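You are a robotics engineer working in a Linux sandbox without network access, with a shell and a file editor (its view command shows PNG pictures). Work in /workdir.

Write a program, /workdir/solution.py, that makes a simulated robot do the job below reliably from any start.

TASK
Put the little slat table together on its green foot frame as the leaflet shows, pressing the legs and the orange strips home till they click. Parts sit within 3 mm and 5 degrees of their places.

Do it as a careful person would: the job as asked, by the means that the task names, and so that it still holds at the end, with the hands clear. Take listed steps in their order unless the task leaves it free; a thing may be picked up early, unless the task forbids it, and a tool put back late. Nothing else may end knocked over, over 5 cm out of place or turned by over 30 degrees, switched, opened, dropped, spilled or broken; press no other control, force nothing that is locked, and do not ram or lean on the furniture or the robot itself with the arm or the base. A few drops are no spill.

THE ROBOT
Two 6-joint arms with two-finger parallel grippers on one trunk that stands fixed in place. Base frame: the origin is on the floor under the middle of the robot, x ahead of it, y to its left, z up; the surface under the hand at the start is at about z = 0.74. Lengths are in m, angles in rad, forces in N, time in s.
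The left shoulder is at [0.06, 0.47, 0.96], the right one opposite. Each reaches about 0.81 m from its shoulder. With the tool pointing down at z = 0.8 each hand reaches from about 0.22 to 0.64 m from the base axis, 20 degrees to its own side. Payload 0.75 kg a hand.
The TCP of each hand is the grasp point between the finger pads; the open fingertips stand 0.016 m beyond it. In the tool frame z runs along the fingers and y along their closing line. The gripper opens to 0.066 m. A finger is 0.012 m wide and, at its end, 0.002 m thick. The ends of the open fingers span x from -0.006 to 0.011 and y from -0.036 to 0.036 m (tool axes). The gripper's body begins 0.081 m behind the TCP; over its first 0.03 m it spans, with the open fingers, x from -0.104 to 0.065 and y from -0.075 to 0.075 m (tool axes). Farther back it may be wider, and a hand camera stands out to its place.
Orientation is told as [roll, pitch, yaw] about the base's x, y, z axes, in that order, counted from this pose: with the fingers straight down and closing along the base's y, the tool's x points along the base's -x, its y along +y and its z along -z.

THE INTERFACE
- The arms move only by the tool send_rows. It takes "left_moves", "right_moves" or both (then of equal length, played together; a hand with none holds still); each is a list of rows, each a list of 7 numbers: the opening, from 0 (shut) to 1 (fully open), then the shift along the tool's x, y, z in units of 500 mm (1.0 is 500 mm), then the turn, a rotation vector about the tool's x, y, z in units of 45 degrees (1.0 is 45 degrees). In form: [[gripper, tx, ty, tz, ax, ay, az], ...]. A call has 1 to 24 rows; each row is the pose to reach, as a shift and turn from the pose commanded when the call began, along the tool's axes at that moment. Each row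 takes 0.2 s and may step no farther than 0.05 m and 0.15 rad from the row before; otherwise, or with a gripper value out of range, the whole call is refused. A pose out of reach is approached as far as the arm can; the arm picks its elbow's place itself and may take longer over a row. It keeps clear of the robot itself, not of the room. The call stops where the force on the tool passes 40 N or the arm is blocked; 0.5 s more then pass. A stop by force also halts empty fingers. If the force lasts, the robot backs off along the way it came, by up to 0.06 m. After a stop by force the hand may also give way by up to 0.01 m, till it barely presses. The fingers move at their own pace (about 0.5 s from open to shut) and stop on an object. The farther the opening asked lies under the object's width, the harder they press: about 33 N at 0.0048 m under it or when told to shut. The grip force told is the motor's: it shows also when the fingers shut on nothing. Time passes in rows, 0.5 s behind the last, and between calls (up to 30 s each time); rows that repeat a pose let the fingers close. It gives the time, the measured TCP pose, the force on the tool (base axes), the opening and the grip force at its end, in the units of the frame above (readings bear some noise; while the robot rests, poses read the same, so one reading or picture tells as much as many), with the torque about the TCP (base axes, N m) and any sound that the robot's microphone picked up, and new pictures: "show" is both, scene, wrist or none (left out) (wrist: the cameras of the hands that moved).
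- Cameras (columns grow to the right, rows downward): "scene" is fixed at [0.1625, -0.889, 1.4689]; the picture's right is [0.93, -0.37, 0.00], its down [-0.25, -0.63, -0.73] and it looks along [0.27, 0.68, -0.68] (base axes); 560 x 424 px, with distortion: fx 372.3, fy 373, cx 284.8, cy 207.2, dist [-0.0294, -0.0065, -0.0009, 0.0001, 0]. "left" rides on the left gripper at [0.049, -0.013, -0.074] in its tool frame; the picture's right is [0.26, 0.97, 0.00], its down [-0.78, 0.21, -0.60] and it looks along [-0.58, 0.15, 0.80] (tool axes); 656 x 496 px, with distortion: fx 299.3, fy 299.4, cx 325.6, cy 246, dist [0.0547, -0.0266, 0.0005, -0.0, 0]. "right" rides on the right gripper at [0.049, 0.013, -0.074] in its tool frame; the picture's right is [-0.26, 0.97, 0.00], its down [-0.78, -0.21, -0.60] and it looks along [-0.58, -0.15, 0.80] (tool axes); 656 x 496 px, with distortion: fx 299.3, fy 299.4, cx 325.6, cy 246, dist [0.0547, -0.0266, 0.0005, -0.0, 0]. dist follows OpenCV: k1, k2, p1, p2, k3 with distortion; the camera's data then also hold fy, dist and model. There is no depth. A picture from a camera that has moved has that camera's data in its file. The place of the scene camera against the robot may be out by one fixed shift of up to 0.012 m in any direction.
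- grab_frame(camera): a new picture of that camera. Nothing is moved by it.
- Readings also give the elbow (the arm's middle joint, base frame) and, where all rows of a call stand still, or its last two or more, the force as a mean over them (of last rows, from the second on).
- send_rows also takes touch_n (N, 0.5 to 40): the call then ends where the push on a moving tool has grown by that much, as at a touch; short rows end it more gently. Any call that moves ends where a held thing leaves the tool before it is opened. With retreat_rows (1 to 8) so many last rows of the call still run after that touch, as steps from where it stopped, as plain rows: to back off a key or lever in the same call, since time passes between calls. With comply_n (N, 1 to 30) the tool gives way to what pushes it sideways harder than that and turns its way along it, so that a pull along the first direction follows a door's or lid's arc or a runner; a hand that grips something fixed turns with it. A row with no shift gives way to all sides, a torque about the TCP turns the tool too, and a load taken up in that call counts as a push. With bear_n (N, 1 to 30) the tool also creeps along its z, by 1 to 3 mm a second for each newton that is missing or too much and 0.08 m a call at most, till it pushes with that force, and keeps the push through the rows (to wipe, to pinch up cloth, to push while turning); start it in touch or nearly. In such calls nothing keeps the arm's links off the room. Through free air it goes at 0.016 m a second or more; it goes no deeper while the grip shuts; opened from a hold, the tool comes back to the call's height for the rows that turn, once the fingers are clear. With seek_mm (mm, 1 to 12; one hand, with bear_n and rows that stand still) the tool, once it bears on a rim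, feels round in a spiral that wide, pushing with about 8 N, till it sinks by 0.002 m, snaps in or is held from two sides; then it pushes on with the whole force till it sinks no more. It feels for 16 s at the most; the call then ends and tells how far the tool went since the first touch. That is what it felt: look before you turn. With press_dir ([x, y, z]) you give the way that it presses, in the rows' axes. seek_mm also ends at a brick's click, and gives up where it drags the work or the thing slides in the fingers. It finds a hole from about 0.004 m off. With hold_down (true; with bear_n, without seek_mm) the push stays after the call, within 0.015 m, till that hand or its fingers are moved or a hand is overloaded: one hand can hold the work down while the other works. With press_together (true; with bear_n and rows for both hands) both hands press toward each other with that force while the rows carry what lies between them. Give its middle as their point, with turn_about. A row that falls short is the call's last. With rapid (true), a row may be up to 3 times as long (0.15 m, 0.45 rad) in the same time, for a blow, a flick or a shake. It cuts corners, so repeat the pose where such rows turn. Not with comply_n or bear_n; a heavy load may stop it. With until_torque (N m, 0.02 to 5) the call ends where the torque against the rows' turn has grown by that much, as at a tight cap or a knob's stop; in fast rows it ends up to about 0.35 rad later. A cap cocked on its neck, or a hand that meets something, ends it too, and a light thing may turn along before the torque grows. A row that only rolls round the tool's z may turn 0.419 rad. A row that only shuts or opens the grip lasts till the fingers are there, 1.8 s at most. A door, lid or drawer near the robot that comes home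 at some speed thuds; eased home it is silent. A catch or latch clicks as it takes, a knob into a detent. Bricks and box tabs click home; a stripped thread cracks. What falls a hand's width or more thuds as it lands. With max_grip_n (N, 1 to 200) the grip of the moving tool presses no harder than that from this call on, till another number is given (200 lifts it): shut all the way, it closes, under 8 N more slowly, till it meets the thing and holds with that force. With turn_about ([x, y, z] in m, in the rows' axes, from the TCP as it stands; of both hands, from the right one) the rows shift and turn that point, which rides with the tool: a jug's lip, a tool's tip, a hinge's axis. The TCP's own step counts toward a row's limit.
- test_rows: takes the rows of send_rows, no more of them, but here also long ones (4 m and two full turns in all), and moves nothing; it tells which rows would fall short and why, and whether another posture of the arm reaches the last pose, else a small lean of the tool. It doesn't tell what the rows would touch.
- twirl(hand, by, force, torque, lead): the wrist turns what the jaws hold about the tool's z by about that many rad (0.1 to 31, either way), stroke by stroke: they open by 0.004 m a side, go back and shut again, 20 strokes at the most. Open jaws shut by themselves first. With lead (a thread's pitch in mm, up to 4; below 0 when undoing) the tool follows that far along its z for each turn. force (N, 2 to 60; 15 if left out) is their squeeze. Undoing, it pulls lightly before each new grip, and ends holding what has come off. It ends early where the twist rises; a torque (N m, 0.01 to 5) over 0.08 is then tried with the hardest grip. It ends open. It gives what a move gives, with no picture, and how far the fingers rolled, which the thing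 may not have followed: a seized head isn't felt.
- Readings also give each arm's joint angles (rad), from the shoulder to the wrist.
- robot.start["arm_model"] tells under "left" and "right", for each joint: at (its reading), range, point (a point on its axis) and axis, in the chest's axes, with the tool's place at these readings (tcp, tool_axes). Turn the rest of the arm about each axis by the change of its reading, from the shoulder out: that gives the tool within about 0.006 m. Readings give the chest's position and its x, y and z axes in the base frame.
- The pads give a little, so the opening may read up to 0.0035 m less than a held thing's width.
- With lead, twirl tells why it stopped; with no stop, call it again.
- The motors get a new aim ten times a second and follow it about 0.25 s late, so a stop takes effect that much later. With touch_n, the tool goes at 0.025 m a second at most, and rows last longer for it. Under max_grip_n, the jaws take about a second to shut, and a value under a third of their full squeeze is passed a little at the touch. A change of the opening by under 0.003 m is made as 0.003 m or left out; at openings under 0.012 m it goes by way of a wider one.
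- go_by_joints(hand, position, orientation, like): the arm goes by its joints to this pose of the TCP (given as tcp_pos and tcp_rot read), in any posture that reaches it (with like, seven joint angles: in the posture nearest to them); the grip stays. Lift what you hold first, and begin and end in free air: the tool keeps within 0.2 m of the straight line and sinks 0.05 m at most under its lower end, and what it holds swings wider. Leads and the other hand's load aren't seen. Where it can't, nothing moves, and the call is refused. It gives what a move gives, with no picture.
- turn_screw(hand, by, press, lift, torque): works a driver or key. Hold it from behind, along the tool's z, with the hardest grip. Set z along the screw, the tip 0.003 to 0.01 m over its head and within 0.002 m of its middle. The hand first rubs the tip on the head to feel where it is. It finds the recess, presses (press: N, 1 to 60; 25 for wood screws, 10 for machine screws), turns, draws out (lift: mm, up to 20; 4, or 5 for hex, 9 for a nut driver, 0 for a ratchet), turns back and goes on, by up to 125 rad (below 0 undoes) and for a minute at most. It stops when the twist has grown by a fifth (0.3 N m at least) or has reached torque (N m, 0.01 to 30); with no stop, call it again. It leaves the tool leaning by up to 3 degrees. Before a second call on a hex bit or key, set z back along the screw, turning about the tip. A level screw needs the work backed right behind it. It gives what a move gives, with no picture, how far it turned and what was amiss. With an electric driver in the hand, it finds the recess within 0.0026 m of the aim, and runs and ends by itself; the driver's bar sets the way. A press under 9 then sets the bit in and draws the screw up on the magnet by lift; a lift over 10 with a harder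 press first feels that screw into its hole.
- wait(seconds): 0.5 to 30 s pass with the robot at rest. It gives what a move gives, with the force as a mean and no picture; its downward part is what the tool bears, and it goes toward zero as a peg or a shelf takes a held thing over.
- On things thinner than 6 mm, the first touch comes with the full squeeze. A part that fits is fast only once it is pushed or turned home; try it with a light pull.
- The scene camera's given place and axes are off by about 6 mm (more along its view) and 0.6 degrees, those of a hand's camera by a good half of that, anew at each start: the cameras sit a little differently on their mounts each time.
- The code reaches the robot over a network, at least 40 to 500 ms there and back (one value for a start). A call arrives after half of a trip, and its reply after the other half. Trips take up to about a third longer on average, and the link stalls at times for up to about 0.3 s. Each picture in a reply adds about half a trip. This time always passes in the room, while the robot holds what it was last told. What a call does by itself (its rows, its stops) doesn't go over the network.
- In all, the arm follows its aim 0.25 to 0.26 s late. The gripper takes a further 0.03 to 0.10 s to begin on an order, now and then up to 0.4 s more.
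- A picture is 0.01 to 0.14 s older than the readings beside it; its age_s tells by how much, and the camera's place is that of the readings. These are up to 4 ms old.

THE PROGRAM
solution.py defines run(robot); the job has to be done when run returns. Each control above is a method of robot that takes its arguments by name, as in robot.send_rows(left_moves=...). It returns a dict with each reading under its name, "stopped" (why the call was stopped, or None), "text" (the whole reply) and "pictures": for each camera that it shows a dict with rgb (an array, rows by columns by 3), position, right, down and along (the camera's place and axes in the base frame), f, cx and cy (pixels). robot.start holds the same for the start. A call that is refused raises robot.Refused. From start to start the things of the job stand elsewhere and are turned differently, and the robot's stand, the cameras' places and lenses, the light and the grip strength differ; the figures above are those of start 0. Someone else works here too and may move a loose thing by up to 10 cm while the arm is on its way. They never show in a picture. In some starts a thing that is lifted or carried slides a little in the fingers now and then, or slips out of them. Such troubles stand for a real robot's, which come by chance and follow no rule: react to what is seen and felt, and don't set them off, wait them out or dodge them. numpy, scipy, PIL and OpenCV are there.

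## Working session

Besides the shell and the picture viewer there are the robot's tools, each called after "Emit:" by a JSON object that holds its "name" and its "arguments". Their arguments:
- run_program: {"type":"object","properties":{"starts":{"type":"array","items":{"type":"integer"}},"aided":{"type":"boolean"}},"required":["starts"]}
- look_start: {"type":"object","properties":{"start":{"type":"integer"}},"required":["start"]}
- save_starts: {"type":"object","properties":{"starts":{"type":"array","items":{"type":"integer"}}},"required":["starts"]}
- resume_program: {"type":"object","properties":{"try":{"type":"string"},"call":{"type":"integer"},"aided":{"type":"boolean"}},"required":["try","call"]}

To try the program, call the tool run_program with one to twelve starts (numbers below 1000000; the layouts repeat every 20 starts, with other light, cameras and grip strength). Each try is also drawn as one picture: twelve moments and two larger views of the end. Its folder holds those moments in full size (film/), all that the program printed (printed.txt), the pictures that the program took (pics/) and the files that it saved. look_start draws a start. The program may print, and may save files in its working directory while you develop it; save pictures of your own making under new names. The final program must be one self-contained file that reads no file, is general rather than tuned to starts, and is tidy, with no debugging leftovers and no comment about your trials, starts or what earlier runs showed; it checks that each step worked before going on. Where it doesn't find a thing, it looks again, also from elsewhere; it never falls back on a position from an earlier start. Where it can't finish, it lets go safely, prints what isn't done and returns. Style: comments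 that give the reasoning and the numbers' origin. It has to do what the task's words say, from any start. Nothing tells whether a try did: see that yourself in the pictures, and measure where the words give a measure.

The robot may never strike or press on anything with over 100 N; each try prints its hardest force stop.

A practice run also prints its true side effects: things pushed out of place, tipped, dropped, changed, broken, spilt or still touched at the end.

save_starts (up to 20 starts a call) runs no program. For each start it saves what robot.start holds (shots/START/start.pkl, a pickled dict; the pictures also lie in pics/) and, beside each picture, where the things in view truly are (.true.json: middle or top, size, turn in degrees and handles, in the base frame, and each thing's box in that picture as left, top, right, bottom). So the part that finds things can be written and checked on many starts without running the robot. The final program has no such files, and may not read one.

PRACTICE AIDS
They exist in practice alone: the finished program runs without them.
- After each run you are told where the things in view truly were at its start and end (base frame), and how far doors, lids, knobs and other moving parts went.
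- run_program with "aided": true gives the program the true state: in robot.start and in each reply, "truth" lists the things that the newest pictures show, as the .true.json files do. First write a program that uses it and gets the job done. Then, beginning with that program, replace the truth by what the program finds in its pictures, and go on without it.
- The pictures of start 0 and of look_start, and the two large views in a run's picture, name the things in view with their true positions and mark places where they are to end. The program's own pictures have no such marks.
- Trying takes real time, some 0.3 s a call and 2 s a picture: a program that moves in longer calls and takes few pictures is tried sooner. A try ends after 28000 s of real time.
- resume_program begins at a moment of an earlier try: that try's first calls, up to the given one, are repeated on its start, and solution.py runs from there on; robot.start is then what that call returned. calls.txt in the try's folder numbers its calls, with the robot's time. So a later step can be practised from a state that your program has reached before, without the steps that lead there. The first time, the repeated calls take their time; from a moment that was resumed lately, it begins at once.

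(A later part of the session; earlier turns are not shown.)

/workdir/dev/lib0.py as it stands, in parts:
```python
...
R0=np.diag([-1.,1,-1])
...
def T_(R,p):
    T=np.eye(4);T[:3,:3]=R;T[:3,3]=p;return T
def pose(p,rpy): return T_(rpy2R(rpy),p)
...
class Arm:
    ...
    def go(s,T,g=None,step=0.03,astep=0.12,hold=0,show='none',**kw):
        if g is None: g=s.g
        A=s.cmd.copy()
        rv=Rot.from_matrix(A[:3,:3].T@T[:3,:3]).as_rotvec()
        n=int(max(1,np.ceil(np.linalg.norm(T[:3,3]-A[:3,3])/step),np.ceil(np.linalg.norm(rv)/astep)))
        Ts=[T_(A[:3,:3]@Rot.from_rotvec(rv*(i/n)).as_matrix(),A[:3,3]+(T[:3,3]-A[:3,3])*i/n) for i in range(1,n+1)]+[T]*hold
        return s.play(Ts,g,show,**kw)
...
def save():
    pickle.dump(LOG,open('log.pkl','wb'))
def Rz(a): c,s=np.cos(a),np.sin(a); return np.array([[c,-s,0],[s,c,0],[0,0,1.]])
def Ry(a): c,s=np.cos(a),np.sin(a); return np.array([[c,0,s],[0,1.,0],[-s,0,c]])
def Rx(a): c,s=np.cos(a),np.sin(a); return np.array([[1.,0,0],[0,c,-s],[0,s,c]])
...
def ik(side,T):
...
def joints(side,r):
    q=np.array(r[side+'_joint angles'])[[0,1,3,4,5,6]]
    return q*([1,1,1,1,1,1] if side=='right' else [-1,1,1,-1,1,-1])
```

View /workdir/v/a.png

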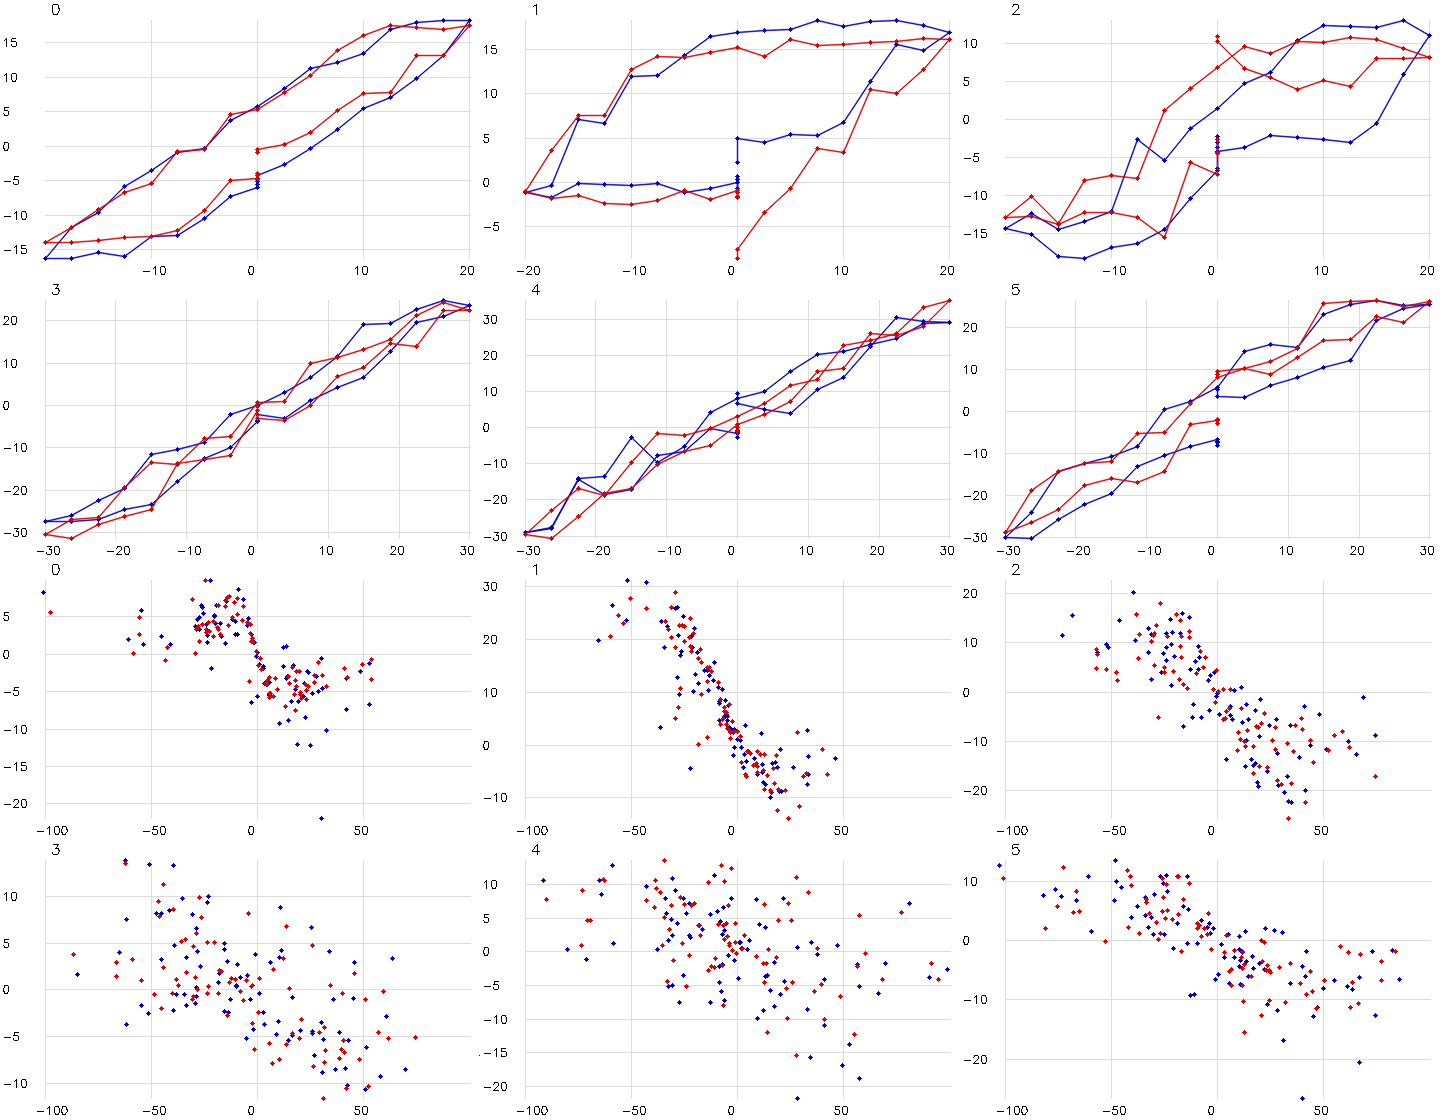

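```bash
cd /workdir; cat > dev/a2b.py <<'E'
import sys;sys.path.insert(0,'dev')
from lib0 import *
np.set_printoptions(precision=1,suppress=True,linewidth=200,sign=' ',floatmode='fixed')
L=pickle.load(open(f'runs/004_start0/log.pkl','rb'))[1:]
qc=np.array([ik('right',c) for s,c,r in L]);qm=np.array([ik('right',pose(r['right_tcp_pos'],r['right_tcp_rot'])) for s,c,r in L]);qr=np.array([joints('right',r) for s,c,r in L])
for i in range(38):
    r=L[i][2]
    print(i,r['time_s'],f'{(qc[i,0]-qc[0,0])*1000:5.1f}',(qm[i]-qc[0])*1000,(qr[i]-qc[0])*1000,(np.array(r['right_tcp_pos'])-L[i][1][:3,3])*1000,r['right_ft_force'])
E
python3 dev/a2b.py
```

```text
0 4.6   0.0 [-3.9  2.2 -2.3 -3.6  9.4  5.2] [-3.6  2.6 -3.3 -3.0 11.1  4.4] [ 0.7 -2.8 -0.4] [-4.4, -4.4, 0.0]
1 5.4  -0.0 [-4.2  5.0 -4.2 -2.2  6.8  3.4] [-3.6  4.6 -5.3 -3.0  7.1  2.4] [ 1.3 -2.1 -1.2] [-4.3, -3.4, 0.6]
2 6.2   2.5 [-2.7  4.5 -3.7 -3.0  4.9  3.3] [-2.6  4.6 -5.3 -3.0  6.1  2.4] [ 3.6 -1.8  0.8] [-2.8, -3.5, -0.1]
3 7.0   5.0 [-0.4  5.4 -2.0  1.2  3.9  6.2] [-0.6  4.6 -3.3  2.0  4.1  2.4] [ 4.6 -1.0  1.8] [1.8, 1.8, 1.9]
4 7.8   7.5 [ 2.4  5.4 -2.3  4.3 10.5  8.0] [ 3.4  6.6 -1.3  5.0 11.1  6.4] [ 4.9 -0.7  3.8] [-1.3, -1.1, 1.1]
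5 8.6  10.0 [ 5.5  6.8 -2.6  6.6 13.9 10.5] [ 4.4  6.6 -1.3  7.0 14.1  9.4] [ 5.6  0.0  5.0] [0.7, -0.3, 1.6]
6 9.4  12.5 [ 7.1 11.3 -3.0 12.9 22.4 12.1] [ 6.4  9.6 -1.3 14.0 23.1 11.4] [ 5.4 -0.1  4.8] [0.5, 0.0, 1.5]
7 10.2  15.0 [ 9.9 15.5 -0.6 19.6 30.4 21.8] [10.4 16.6 -1.3 19.0 32.1 20.4] [ 4.3 -0.1  4.1] [-0.8, -1.7, 0.7]
8 11.0  17.5 [ 13.1  14.9   6.0  21.2  29.4  24.4] [ 13.4  16.6   3.7  21.0  32.1  22.4] [ 4.3 -0.2  4.4] [1.2, -0.2, 2.2]
9 11.8  20.0 [ 18.1  16.9  11.0  23.6  29.0  25.6] [ 18.4  16.6  10.7  24.0  30.1  25.4] [ 3.7  0.6  3.8] [2.1, 0.3, 2.2]
10 12.6  17.5 [ 18.3  17.6  13.1  25.0  29.0  25.2] [ 18.4  18.6  12.7  26.0  32.1  25.4] [ 0.5  0.6  1.2] [0.0, -0.5, 1.4]
11 13.4  15.0 [ 17.9  18.3  12.1  22.7  24.8  26.6] [ 18.4  18.6  12.7  23.0  25.1  25.4] [-0.8  1.2 -0.7] [0.5, 0.6, -0.1]
12 14.2  12.5 [ 16.9  18.2  12.2  19.3  23.0  25.6] [ 17.4  18.6  12.7  19.0  23.1  25.4] [-2.4  0.8 -2.6] [-0.6, 1.1, 0.1]
13 15.0  10.0 [ 13.4  17.6  12.4  19.2  21.2  23.1] [ 13.4  18.6  12.7  19.0  21.1  22.4] [-3.5  0.1 -4.2] [-2.8, -2.5, -0.7]
14 15.9   7.5 [ 12.2  18.3  10.3  11.7  20.3  15.2] [ 11.4  18.6  10.7  12.0  20.1  13.4] [-4.1 -0.6 -5.8] [-2.5, -2.2, -1.6]
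15 16.7   5.0 [ 11.3  17.2   6.2   6.7  15.6  15.9] [ 11.4  16.6   5.7   9.0  16.1  13.4] [-4.0  0.2 -6.1] [-1.6, -1.7, -2.6]
16 17.5   2.5 [  8.3  17.1   4.7   3.0  10.0  14.2] [  8.4  16.6   3.7   5.0  11.1  13.4] [-3.9  0.1 -7.6] [-1.6, -0.7, -1.1]
17 18.3  -0.0 [  5.8  16.9   1.5   0.1   8.0   5.6] [  4.4  16.6   1.7   2.0   9.1   2.4] [-4.2  0.0 -8.5] [-1.2, -0.8, -2.2]
18 19.1  -2.5 [ 3.8 16.5 -1.1 -2.1  4.3  2.4] [ 3.4 16.6 -1.3 -2.0  6.1  1.4] [-4.6  0.4 -9.5] [1.2, 0.7, -3.0]
19 19.9  -5.0 [-0.4 14.3 -5.3 -8.7 -5.3  0.4] [-0.6 13.6 -3.3 -7.0 -6.9 -2.6] [-2.5  0.5 -9.3] [3.4, 3.5, -1.6]
20 20.8  -7.5 [ -0.8  12.1  -2.6 -10.4  -9.5  -8.4] [ -0.6  13.6  -3.3 -10.0  -7.9  -9.6] [ -4.5   0.6 -10.9] [1.5, 1.5, -2.1]
21 21.6 -10.0 [ -3.5  11.9 -12.1 -11.7  -2.6 -10.8] [ -3.6  11.6 -12.3 -12.0  -0.9 -11.6] [ -4.8   0.8 -10.1] [-2.2, -0.5, -2.8]
22 22.4 -12.5 [ -5.9   6.6 -13.4 -19.7 -13.5 -12.5] [ -5.6   6.6 -13.3 -19.0 -13.9 -12.6] [-3.4  1.1 -9.1] [2.6, 3.4, -1.5]
23 23.2 -15.0 [ -9.6   7.1 -14.4 -22.4 -13.9 -14.3] [ -9.6   6.6 -13.3 -21.0 -13.9 -16.6] [ -4.0   0.0 -11.0] [0.5, 0.6, -2.5]
24 24.0 -17.5 [-11.7  -0.3 -12.3 -26.1 -28.0 -24.2] [-10.6   0.6 -13.3 -26.0 -27.9 -25.6] [ -3.4   0.9 -10.0] [2.8, 3.5, -1.8]
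25 24.8 -20.0 [-16.2  -1.1 -14.3 -27.4 -29.0 -30.2] [-16.6  -0.4 -15.3 -28.0 -27.9 -30.6] [ -3.6   0.0 -11.0] [-1.6, -0.7, -2.7]
26 25.6 -17.5 [-16.2  -1.7 -15.2 -27.4 -27.6 -30.2] [-16.6  -0.4 -17.3 -28.0 -25.9 -30.6] [-1.2 -0.4 -8.5] [2.6, 1.6, -1.6]
27 26.4 -15.0 [-15.4  -0.1 -18.1 -26.9 -14.4 -25.8] [-16.6  -0.4 -17.3 -26.0 -13.9 -26.6] [-0.4 -1.8 -6.4] [-2.4, -3.2, -1.7]
28 27.3 -12.5 [-16.0  -0.2 -18.2 -24.5 -18.4 -22.1] [-16.6  -0.4 -19.3 -24.0 -18.9 -21.6] [ 2.5 -1.5 -4.3] [2.5, 1.7, -0.3]
29 28.1 -10.0 [-13.0  -0.3 -16.8 -23.3 -17.0 -19.6] [-12.6  -0.4 -17.3 -23.0 -14.9 -19.6] [ 3.4 -1.1 -2.7] [4.7, 3.4, 1.1]
30 28.9  -7.5 [-12.9  -0.1 -16.3 -18.0  -7.8 -13.2] [-12.6  -0.4 -17.3 -17.0  -6.9 -12.6] [ 3.6 -2.0 -1.0] [1.3, -0.7, 0.0]
31 29.7  -5.0 [-10.5  -1.1 -14.4 -12.5  -6.6 -10.6] [-10.6  -0.4 -15.3 -10.0  -4.9 -11.6] [ 4.1 -1.2  0.8] [3.3, 1.9, 0.5]
32 30.5  -2.5 [ -7.3  -0.7 -10.4  -9.8  -0.1  -8.3] [ -7.6  -0.4 -12.3  -9.0   2.1  -9.6] [ 3.4 -1.6  1.4] [0.2, -0.6, 0.8]
33 31.3  -0.0 [-6.0  0.1 -6.7 -3.9 -1.5 -6.8] [-5.6 -0.4 -6.3 -3.0 -0.9 -7.6] [ 4.1 -1.2  1.9] [2.2, 2.4, 1.4]
34 33.9  -0.0 [-5.5  0.7 -6.4 -3.0 -0.7 -7.5] [-5.6 -0.4 -5.3 -2.0 -0.9 -7.6] [ 3.6 -1.1  1.5] [1.7, 1.2, 0.8]
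35 36.5  -0.0 [-5.1 -0.7 -3.0 -3.0 -2.7 -7.2] [-5.6  0.6 -5.3 -2.0 -0.9 -7.6] [ 3.1 -1.3  1.2] [1.3, 1.2, 0.9]
36 39.1  -0.0 [-4.9  0.3 -3.7 -2.1 -1.2 -8.2] [-3.6  0.6 -3.3 -2.0 -0.9 -7.6] [ 2.8 -1.2  0.9] [1.7, 0.8, 0.9]
37 40.1  16.4 [ 10.6  -6.8 -46.0 -85.4  51.2  72.7] [ 11.4  -6.4 -48.3 -84.0  53.1  70.4] [ -0.0  -3.4 -12.8] [1.0, -0.3, -2.0]
```

```bash
cd /workdir; cat > dev/vis0.py <<'E'
import numpy as np, cv2, json
from scipy.spatial.transform import Rotation as Rot
from scipy.ndimage import map_coordinates
from lib0 import T_,Rz,Ry,Rx
def inv(T):
    return T_(T[:3,:3].T,-T[:3,:3].T@T[:3,3])
def ap(T,P): return np.asarray(P)@T[:3,:3].T+T[:3,3]
def twist(x): return T_(Rot.from_rotvec(x[3:6]).as_matrix(),x[:3])
class Pic:
    def __init__(s,d):
        s.rgb=d['rgb'].astype(np.float32);s.f=np.array([d['f'],d.get('fy',d['f'])]);s.c=np.array([d['cx'],d['cy']]);s.k=np.array(d.get('dist',np.zeros(5)),float)
        R=np.c_[d['right'],d['down'],d['along']];u,_,v=np.linalg.svd(R)
        s.T=T_(u@v,d['position']);s.h,s.w=s.rgb.shape[:2]
    def proj(s,P):
        z=np.maximum(P[...,2],1e-3);x=np.clip(P[...,0]/z,-1.6,1.6);y=np.clip(P[...,1]/z,-1.6,1.6);r=x*x+y*y;k=s.k
        rr=np.minimum(r,2.2)
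        g=1+rr*(k[0]+rr*(k[1]+rr*k[4]))
        return np.stack([x*g+2*k[2]*x*y+k[3]*(r+2*x*x),y*g+k[2]*(r+2*y*y)+2*k[3]*x*y],-1)*s.f+s.c
    def ray(s,uv):
        K=np.array([[s.f[0],0,s.c[0]],[0,s.f[1],s.c[1]],[0,0,1]])
        p=cv2.undistortPoints(np.asarray(uv,float).reshape(-1,1,2),K,s.k).reshape(-1,2)
        return np.c_[p,np.ones(len(p))]
    def samp(s,uv):
        return cv2.remap(s.rgb,uv[...,0].astype(np.float32),uv[...,1].astype(np.float32),cv2.INTER_LINEAR,borderMode=cv2.BORDER_REPLICATE)
def loadpic(f):
    d=json.load(open(f[:-4]+'.json'));d['rgb']=cv2.imread(f)[:,:,::-1]
    return Pic(d)
# primitives: ('box',lo,hi,round,cue) ('cyl',x,y,r,z0,z1,cue) ('ring',x,y,r,z,cue)
def outline(prims,eye,step=0.003,N=None):
    P=[];Tn=[];O=[];C=[];V=[]
    def add(p,t,o,c,v=True):
        n=len(p);P.append(p);Tn.append(np.broadcast_to(t,(n,3)));O.append(np.broadcast_to(o,(n,3)));C.extend([c]*n);V.append(np.broadcast_to(v,n))
    I=np.eye(3)
    for pr in prims:
        if pr[0]=='box':
            _,lo,hi,rd,cue=pr;b=np.array([lo,hi],float)
            for a in range(3):
                i,j=(a+1)%3,(a+2)%3
                n=max(3,int(round((hi[a]-lo[a])/step/3))*3) if N is None else (40 if hi[a]-lo[a]>0.1 else 8)
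                for si in(0,1):
                    for sj in (0,1):
                        fi=(eye[i]-b[si,i])*(2*si-1)>-rd*0;fj=(eye[j]-b[sj,j])*(2*sj-1)>0
                        p=np.zeros((n,3));p[:,a]=np.linspace(lo[a]+.002,hi[a]-.002,n);p[:,i]=b[si,i];p[:,j]=b[sj,j]
                        o=I[i]*(2*si-1)+I[j]*(2*sj-1)
                        m=np.cross(I[a],p[0]-eye);m/=np.linalg.norm(m);m*=np.sign(m@o)
                        add(p-rd*o+rd*m,I[a],o,cue,fi!=fj)
        elif pr[0]=='cyl':
            _,x,y,r,z0,z1,cue=pr;d=eye[:2]-[x,y];D=np.hypot(*d);a0=np.arctan2(d[1],d[0]);al=np.arccos(min(1,r/D))
            for sg in(-1,1):
                o=np.array([np.cos(a0+sg*al),np.sin(a0+sg*al),0]);z=np.linspace(z0,z1,10)[1:-1]
                add(np.array([x,y,0])+r*o+z[:,None]*I[2],I[2],o,cue,D>r*1.5)
            a=a0+np.linspace(al,2*np.pi-al,16);o=np.c_[np.cos(a),np.sin(a),0*a]
            add(np.array([x,y,z1])+r*o,np.cross(I[2],o),o,cue)
            a=a0+np.linspace(-al,al,12);o=np.c_[np.cos(a),np.sin(a),0*a]
            add(np.array([x,y,z0])+r*o,np.cross(I[2],o),o,cue+'_foot',D>r*1.5)
        elif pr[0]=='ring':
            _,x,y,r,z,cue=pr;a=np.arange(20)*np.pi/10;o=np.c_[np.cos(a),np.sin(a),0*a]
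            add(np.array([x,y,z])+r*o,np.cross(I[2],o),o,cue)
    return np.vstack(P),np.vstack(Tn),np.vstack(O),np.array(C),np.concatenate(V)
def hidden(prims,eye,P,pad=-0.0003):
    D=P-eye;h=np.zeros(len(P),bool);D=np.where(np.abs(D)<1e-9,1e-9,D)
    for pr in prims:
        if pr[0]=='box':
            m=pad-pr[3]*0.5
            a=(np.array(pr[1])-m-eye)/D;b=(np.array(pr[2])+m-eye)/D
            t0=np.minimum(a,b).max(1);t1=np.maximum(a,b).min(1)
        elif pr[0]=='cyl':
            _,x,y,r,z0,z1,cue=pr;e=eye[:2]-[x,y];A=(D[:,:2]**2).sum(1);B=D[:,:2]@e;q=B*B-A*(e@e-(r+pad)**2);s=np.sqrt(np.maximum(q,0))
            a=(z0-pad-eye[2])/D[:,2];b=(z1+pad-eye[2])/D[:,2]
            t0=np.maximum((-B-s)/A,np.minimum(a,b));t1=np.minimum((-B+s)/A,np.maximum(a,b))
        else: continue
        h|=(t0<t1)&(t0<1)&(t1>0)
    return h
def green(c): return np.clip(((c[...,1]-np.maximum(c[...,0],c[...,2]*0.9))/(c[...,1]+12)-0.08)/0.2,0,1)
def warm(c): return np.clip(((c[...,0]-c[...,2])/(c[...,0]+15)-0.12)/0.2,0,1)
def lum(c): return np.log(c.mean(-1)+10)
CUES={'green':green,'warm':warm,'nongreen':lambda c:1-green(c),'dark':lambda c:-lum(c)*1.5-green(c),'bright':lambda c:lum(c)*1.5,'hole':lambda c:-lum(c),
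 'dark_foot':lambda c:1-green(c)}
def measure(pic,uv,n,cue,R,anyedge=False):
    s=np.arange(-R-4,R+4.01,0.5)
    prof=pic.samp(uv[:,None]+s[None,:,None]*n[:,None])
    t=np.c_[-n[:,1],n[:,0]]
    prof=(prof*2+pic.samp((uv+t)[:,None]+s[None,:,None]*n[:,None])+pic.samp((uv-t)[:,None]+s[None,:,None]*n[:,None]))/4
    sc=np.zeros(prof.shape[:2],np.float32)
    for c in set(cue):
        if c in CUES: sc[cue==c]=CUES[c](prof[cue==c])
    k=np.array([1,1,1,1,.5,0,-.5,-1,-1,-1,-1],np.float32)/4.5
    st=cv2.filter2D(sc,-1,k[None],borderType=cv2.BORDER_REPLICATE)[:,8:-8];ss=s[8:-8]
    i=np.argmax(st*np.exp(-0.5*(ss/R)**2),1);r=np.arange(len(i));strength=st[r,i]
    W=prof[r[:,None],i[:,None]+8+np.arange(-6,7)]
    a=W[:,:2].mean(1);b=W[:,-2:].mean(1);d=a-b
    fr=np.clip(((W-b[:,None])*d[:,None]).sum(-1)/((d*d).sum(-1)[:,None]+1e-6),-.1,1.1)
    off=ss[i]+(fr[:,2:-2].sum(1)-4.5)*0.5
    return off,strength
def normals(pic,T,P,Tn,O):
    Pc=ap(T,P);uv=pic.proj(Pc);t=pic.proj(ap(T,P+Tn*1e-4))-uv;t/=np.linalg.norm(t,axis=1,keepdims=True)+1e-12
    n=np.c_[-t[:,1],t[:,0]];o=pic.proj(ap(T,P+O*1e-4))-uv
    return uv,n*np.sign((n*o).sum(1))[:,None],Pc
def observe(pic,prims,T,R,mask=None,N=None):
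    eye=inv(T)[:3,3];P,Tn,O,C,V=outline(prims,eye,N=N)
    uv,n,Pc=normals(pic,T,P,Tn,O)
    ok=V&~hidden(prims,eye,P)&(Pc[:,2]>0.02)&(uv>4).all(1)&(uv<[pic.w-5,pic.h-5]).all(1)&np.isin(C,list(CUES))
    if mask is not None: ok&=~mask[np.clip(uv[:,1],0,pic.h-1).astype(int),np.clip(uv[:,0],0,pic.w-1).astype(int)]
    idx=np.flatnonzero(ok)
    off,st=measure(pic,uv[idx],n[idx],C[idx],R)
    g=st>0.25
    return idx[g],(uv[idx]+off[:,None]*n[idx])[g],n[idx][g],P[idx][g],eye,len(idx)
def fit(pic,prims,T,Rs=(30,20,12,8,5,3,3,2),mask=None):
    for R in Rs:
        idx,m,n,P,eye,tot=observe(pic,prims,T,R,mask)
        for it in range(4):
            res=lambda x:((pic.proj(ap(T@twist(x),P))-m)*n).sum(1)
            r=res(np.zeros(6));J=np.stack([(res(e*1e-6)-r)/1e-6 for e in np.eye(6)],1)
            w=1/(1+(r/(R*0.3))**2)
            H=J.T@(J*w[:,None])+np.diag([1/.02**2]*3+[1/.05**2]*3)*R*R
            T=T@twist(-np.linalg.solve(H,J.T@(w*r)))
    return T,np.median(np.abs(r)),(np.abs(r)<1).sum(),tot
def draw(pic,items,sc=2):
    im=cv2.resize(pic.rgb[:,:,::-1].astype(np.uint8),None,fx=sc,fy=sc,interpolation=cv2.INTER_CUBIC)
    for prims,T in items:
        eye=inv(T)[:3,3];P,Tn,O,C,V=outline(prims,eye);Pc=ap(T,P);ok=V&~hidden(prims,eye,P)&(Pc[:,2]>0.01)
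        for u in pic.proj(Pc[ok]): cv2.circle(im,tuple(np.round(((u+.5)*sc-.5)*8).astype(int)),8,(255,0,255),-1,cv2.LINE_AA,3)
    return im
E
cat > dev/dims.py <<'E'
import sys;sys.path.insert(0,'dev')
from vis0 import *
from scipy.optimize import least_squares
def frame(d):
    p=[('box',(-d['sx'],-d['cw'],0),(d['sx'],d['cw'],d['ct']),d['rd'],'green')]
    for sx in(-1,1):
        p.append(('box',(sx*d['sx']-d['bw'],-d['bl'],0),(sx*d['sx']+d['bw'],d['bl'],d['bt']),d['rd'],'green'))
        for sy in(-1,1):
            p.append(('cyl',sx*d['sx'],sy*d['sy'],d['sr'],d['bt'],d['sh'],'dark'))
    return p
DF=dict(sx=.095,sy=.075,cw=.011,ct=.01,bw=.013,bl=.1,bt=.01,rd=.001,sr=.013,sh=.034)
def bundle(pics,Ts,model,d,free,masks,rounds=4,intr=False):
    for rnd in range(rounds):
        obs=[observe(p,model(d),T,4 if rnd<2 else 2,m,N=1) for p,T,m in zip(pics,Ts,masks)]
        def res(x):
            dd=dict(d);dd.update({k:d[k]+x[i] for i,k in enumerate(free)});pr=model(dd);out=[]
            for j,(p,T,o) in enumerate(zip(pics,Ts,obs)):
                P=outline(pr,o[4],N=1)[0][o[0]];y=x[len(free)+4+6*j:][:6]
                uv=p.proj(ap(T@twist(y),P));k=x[len(free):]*1000
                if intr: uv=(uv-p.c)*(1+k[0]*1e-3)+p.c+k[1:3]
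                out.append(((uv-o[1])*o[2]).sum(1)+k[3])
            return np.concatenate(out)
        n=len(free)+4+6*len(pics)
        x=np.zeros(n)
        for it in range(2):
            r=res(x);J=np.zeros((len(r),n));own=np.concatenate([np.full(len(o[0]),j) for j,o in enumerate(obs)])
            for i in range(len(free)+4): J[:,i]=(res(x+np.eye(n)[i]*1e-7)-r)/1e-7
            for a in range(6):
                e=np.zeros(n);e[len(free)+4+a::6]=1e-7;g=(res(x+e)-r)/1e-7
                J[np.arange(len(r)),len(free)+4+6*own+a]=g
            dx=np.zeros(n)
            for k in range(6):
                w=1/(1+((r+J@dx)/0.4)**2)
                H=J.T@(J*w[:,None])+np.eye(n)*1e3;dx=-np.linalg.solve(H,J.T@(w*r))
            x+=dx
        d=dict(d);d.update({k:d[k]+x[i] for i,k in enumerate(free)})
        Ts=[T@twist(x[len(free)+4+6*j:][:6]) for j,T in enumerate(Ts)]
    print({k:round(float(v)*1000,2) for k,v in d.items()},'intr f(1e-3),cx,cy,bias',np.round(x[len(free):][:4]*1000,2),'med',np.median(np.abs(r)))
    return d,Ts
def fmask(side):
    m=np.zeros((496,656),np.uint8)
    a=np.array([[0,310],[215,203],[242,232],[185,496],[0,496]]);b=np.array([[412,152],[656,175],[656,496],[565,496],[412,195]])
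    for p in(a,b): cv2.fillPoly(m,[p],1)
    return (m if side=='right' else m[:,::-1]).astype(bool)
if __name__=='__main__':
    W=T_(Rz(np.radians(13)),[.511,-.075,.74]);pics=[];Ts=[]
    for n in [0,2,4,8,10,12,5]:
        p=loadpic(f'runs/003_start0/pics/{n:03d}_right.png' if n else 'shots/0/pics/000_right.png');T0=inv(p.T)@W
        T,e,k,tot=fit(p,frame(DF),T0,mask=fmask('right'));D=W@inv(T)
        print(n,e,k,tot,np.round((D[:3,3]-p.T[:3,3])*1000,1),np.round(np.degrees(Rot.from_matrix(D[:3,:3]@p.T[:3,:3].T).as_rotvec()),2))
        pics.append(p);Ts.append(T)
    d,Ts=bundle(pics,Ts,frame,DF,['sy','cw','ct','bw','bl','bt','rd','sr','sh'],[fmask('right')]*len(pics),rounds=5)
    cv2.imwrite('v/a.png',np.hstack([draw(pics[i],[(frame(d),Ts[i])])[:,200:1200] for i in (3,5)]))
E
python3 dev/dims.py
```

```text
0 0.6661903714197555 189 294 [41.4 -1.9 50. ] [-2.57  9.2   0.3 ]
2 0.48389755473116125 195 290 [19.   2.6 47.1] [-2.62  7.96 -0.64]
4 0.31886226482162944 68 278 [-29.9 -25.1  -8.9] [ 0.41 -2.39  1.27]
8 0.2456987414956179 217 283 [ 1.2  7.7 22.2] [-3.01  4.44 -0.95]
10 0.4871451958629185 285 493 [25.6  2.1 21.2] [-2.    7.39 -0.07]
12 0.526340409693937 277 500 [12.2 -1.7 14.6] [-1.52  5.34 -0.25]
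5 0.4394298162373601 149 206 [  3.8 -32.1  15.6] [1.63 3.38 1.58]
{'sx': 95.0, 'sy': 68.21, 'cw': 10.79, 'ct': 13.05, 'bw': 12.74, 'bl': 99.92, 'bt': 12.49, 'rd': 1.36, 'sr': 12.69, 'sh': 30.27} intr f(1e-3),cx,cy,bias [ 0.    0.    0.   -0.61] med 0.31894372865345755
```

View /workdir/v/a.png

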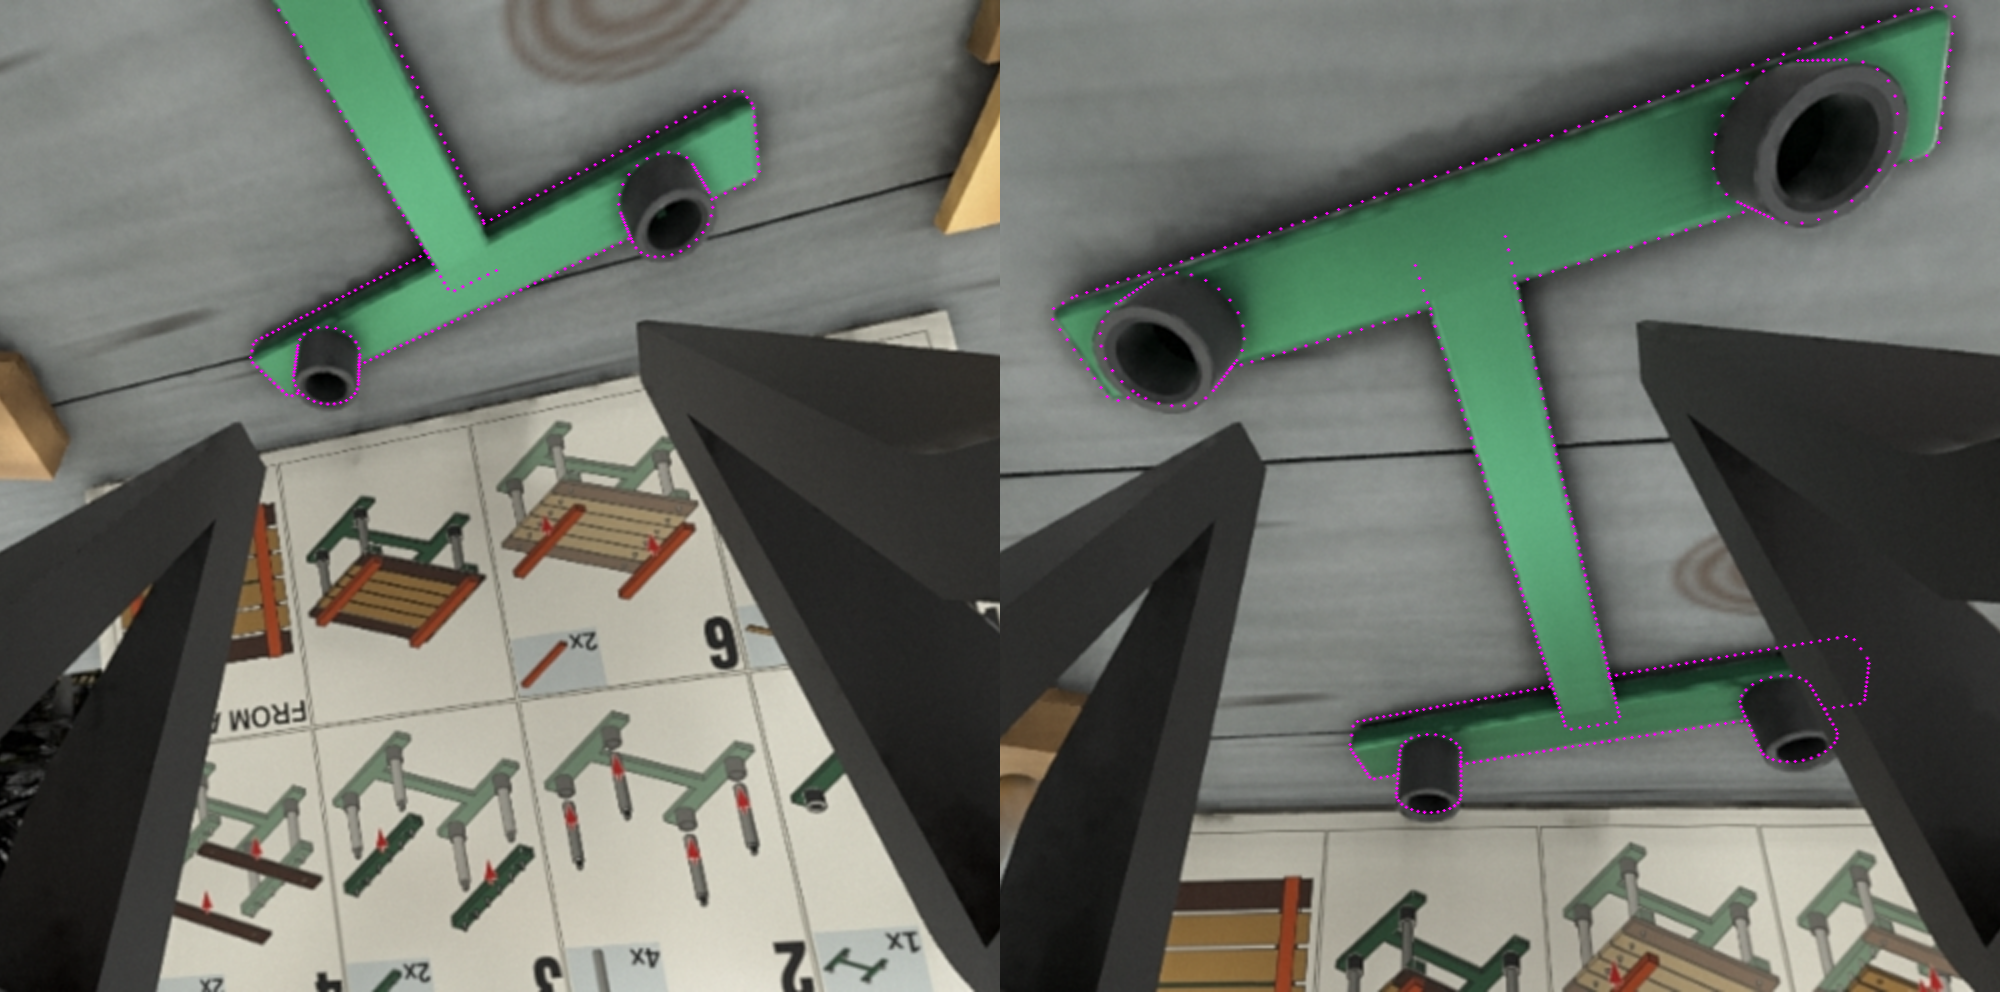

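```bash
cd /workdir; cat > dev/e3.py <<'E'
def okpath(side,A,B):
    rv=Rot.from_matrix(A[:3,:3].T@B[:3,:3]).as_rotvec();last=None
    for f in np.linspace(0,1,21):
        q=ik(side,T_(A[:3,:3]@Rot.from_rotvec(rv*f).as_matrix(),A[:3,3]+(B[:3,3]-A[:3,3])*f))
        if q is None or q[2]<0.45 or q[1]>1.15 or q[4]>2.0 or q[4]<0.3 or abs(q[5])>2.9 or abs(q[3])>2: return False
        if last is not None and np.abs(q-last).max()>0.5: return False
        last=q
    return True
def run(robot):
    fr=[t for t in robot.start['truth'] if t['name']=='foot frame'][0];c=np.array(fr['centre']);print(fr)
    R=Arm(robot,'right');L=Arm(robot,'left')
    rng=np.random.default_rng(1)
    L.go(pose([0.33,0.5,1.02],[0,0,0]))
    for A in (R,L):
        sg=1 if A is L else -1
        A.go(pose([0.33,sg*0.2,1.0],[0,0,0]))
        n=0
        for k in range(5000):
            yaw=rng.uniform(-1.6,1.6)-sg*0.6;Rm=Rz(yaw)@Ry(rng.uniform(-0.6,0.4))@Rx(rng.uniform(-0.3,0.3))@R0
            z=rng.uniform(0.88,1.0);look=Rm@np.array([-0.25,0,0.97])
            p=c+np.r_[rng.uniform(-.05,.05,2),0]-look*(z-c[2])/-look[2]
            T=T_(Rm,p)
            if p[0]>0.52 or p[0]<0.2 or not okpath(A.side,A.cmd,T): continue
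            A.go(T,show='wrist',hold=1);n+=1
            if 'out of reach' in A.r['text']: print(A.r['text'])
            if n==26: break
        A.go(pose([0.33,sg*0.2,1.0],[0,0,0]))
        T0=pose([c[0]-0.07,c[1]+sg*0.06,0.87],[0,0,-sg*0.4]);A.go(T0,show='wrist')
        for k in range(16):
            T=T0.copy();T[:3,3]+=np.array([[1,0,0],[0,1,0]][k//8])*0.003*[1,2,3,4,3,2,1,0][k%8]
            A.go(T,show='wrist')
        A.go(pose([0.33,sg*0.2,1.0],[0,0,0]))
        A.go(pose([0.33,sg*0.5,1.02],[0,0,0]))
    save()
E
cat dev/lib0.py dev/e3.py > solution.py
```

```text
(no output)
```

Emit:
{"name": "run_program", "arguments": {"starts": [9,19], "aided": true}}

```text
start 9: the program ran to its end; ended at 234 s after 96 calls; force stops 0; side effects: none; picture: runs/005_start9/film.png
truly, at the start (base frame, m): foot frame middle [0.376, 0.03, 0.757], turned -114.0 degrees; pegged rail middle [0.291, -0.159, 0.754], turned -85.0 degrees; pegged rail middle [0.292, -0.26, 0.754], turned -90.0 degrees; dark slat middle [0.324, 0.408, 0.756], turned -1.0 degrees; pale slat middle [0.325, 0.458, 0.756], turned -1.0 degrees; pale slat middle [0.323, 0.358, 0.756], turned -1.0 degrees; pale slat middle [0.323, 0.308, 0.756], turned -1.0 degrees; pale slat middle [0.321, 0.208, 0.756], turned -1.0 degrees; dark slat middle [0.322, 0.258, 0.756], turned -1.0 degrees; table leg middle [0.476, -0.16, 0.797], turned -91.0 degrees; table leg middle [0.475, -0.21, 0.797], turned -91.0 degrees; table leg middle [0.474, -0.26, 0.797], turned -91.0 degrees; table leg middle [0.474, -0.31, 0.797], turned -91.0 degrees; keeper strip middle [0.291, -0.217, 0.746], turned -94.0 degrees; keeper strip middle [0.377, -0.42, 0.746], turned -107.0 degrees; leg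 holder middle [0.475, -0.235, 0.753], turned -91.0 degrees
truly, at the end (base frame, m): foot frame middle [0.376, 0.03, 0.757], turned -114.0 degrees; pegged rail middle [0.291, -0.159, 0.754], turned -85.0 degrees; pegged rail middle [0.292, -0.26, 0.754], turned -90.0 degrees; dark slat middle [0.324, 0.408, 0.756], turned -1.0 degrees; pale slat middle [0.325, 0.458, 0.756], turned -1.0 degrees; pale slat middle [0.323, 0.358, 0.756], turned -1.0 degrees; pale slat middle [0.323, 0.308, 0.756], turned -1.0 degrees; pale slat middle [0.321, 0.208, 0.756], turned -1.0 degrees; dark slat middle [0.322, 0.258, 0.756], turned -1.0 degrees; table leg middle [0.476, -0.16, 0.797], turned -91.0 degrees; table leg middle [0.475, -0.21, 0.797], turned -91.0 degrees; table leg middle [0.474, -0.26, 0.797], turned -91.0 degrees; table leg middle [0.474, -0.31, 0.797], turned -91.0 degrees; keeper strip middle [0.291, -0.217, 0.746], turned -94.0 degrees; keeper strip middle [0.377, -0.42, 0.746], turned -107.0 degrees; slat rest middle [0.323, 0.333, 0.746], turned -91.0 degrees
{'name': 'foot frame', 'centre': [0.376, 0.03, 0.757], 'size': [0.216, 0.2, 0.034], 'yaw': -114.0, 'tilt': 0, 'foot_top_z': [0.74, 0.774]}

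start 19: the program ran to its end; ended at 181 s after 95 calls; force stops 0; side effects: none; picture: runs/005_start19/film.png
truly, at the start (base frame, m): foot frame middle [0.414, 0.071, 0.757], turned -80.0 degrees; pegged rail middle [0.322, -0.111, 0.754], turned -83.0 degrees; pegged rail middle [0.337, -0.249, 0.754], turned -83.0 degrees; dark slat middle [0.329, 0.462, 0.756], turned 4.0 degrees; pale slat middle [0.326, 0.512, 0.756], turned 4.0 degrees; pale slat middle [0.332, 0.412, 0.756], turned 4.0 degrees; pale slat middle [0.335, 0.363, 0.756], turned 4.0 degrees; pale slat middle [0.342, 0.263, 0.756], turned 4.0 degrees; dark slat middle [0.338, 0.313, 0.756], turned 4.0 degrees; table leg middle [0.515, -0.133, 0.797], turned -86.0 degrees; table leg middle [0.519, -0.183, 0.797], turned -86.0 degrees; table leg middle [0.523, -0.232, 0.797], turned -86.0 degrees; table leg middle [0.526, -0.282, 0.797], turned -86.0 degrees; keeper strip middle [0.275, -0.188, 0.746], turned -91.0 degrees; keeper strip middle [0.341, -0.379, 0.746], turned -121.0 degrees; slat rest middle [0.334, 0.387, 0.746], turned -86.0 degrees
truly, at the end (base frame, m): foot frame middle [0.414, 0.071, 0.757], turned -80.0 degrees; pegged rail middle [0.322, -0.111, 0.754], turned -83.0 degrees; pegged rail middle [0.337, -0.249, 0.754], turned -83.0 degrees; dark slat middle [0.329, 0.462, 0.756], turned 4.0 degrees; pale slat middle [0.326, 0.512, 0.756], turned 4.0 degrees; pale slat middle [0.332, 0.412, 0.756], turned 4.0 degrees; pale slat middle [0.335, 0.363, 0.756], turned 4.0 degrees; pale slat middle [0.342, 0.263, 0.756], turned 4.0 degrees; dark slat middle [0.338, 0.313, 0.756], turned 4.0 degrees; table leg middle [0.515, -0.133, 0.797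], turned -86.0 degrees; table leg middle [0.519, -0.183, 0.797], turned -86.0 degrees; table leg middle [0.523, -0.232, 0.797], turned -86.0 degrees; table leg middle [0.526, -0.282, 0.797], turned -86.0 degrees; keeper strip middle [0.275, -0.188, 0.746], turned -91.0 degrees; keeper strip middle [0.341, -0.379, 0.746], turned -121.0 degrees; slat rest middle [0.334, 0.387, 0.746], turned -86.0 degrees
{'name': 'foot frame', 'centre': [0.414, 0.071, 0.757], 'size': [0.216, 0.2, 0.034], 'yaw': -80.0, 'tilt': 0, 'foot_top_z': [0.74, 0.774]}
```

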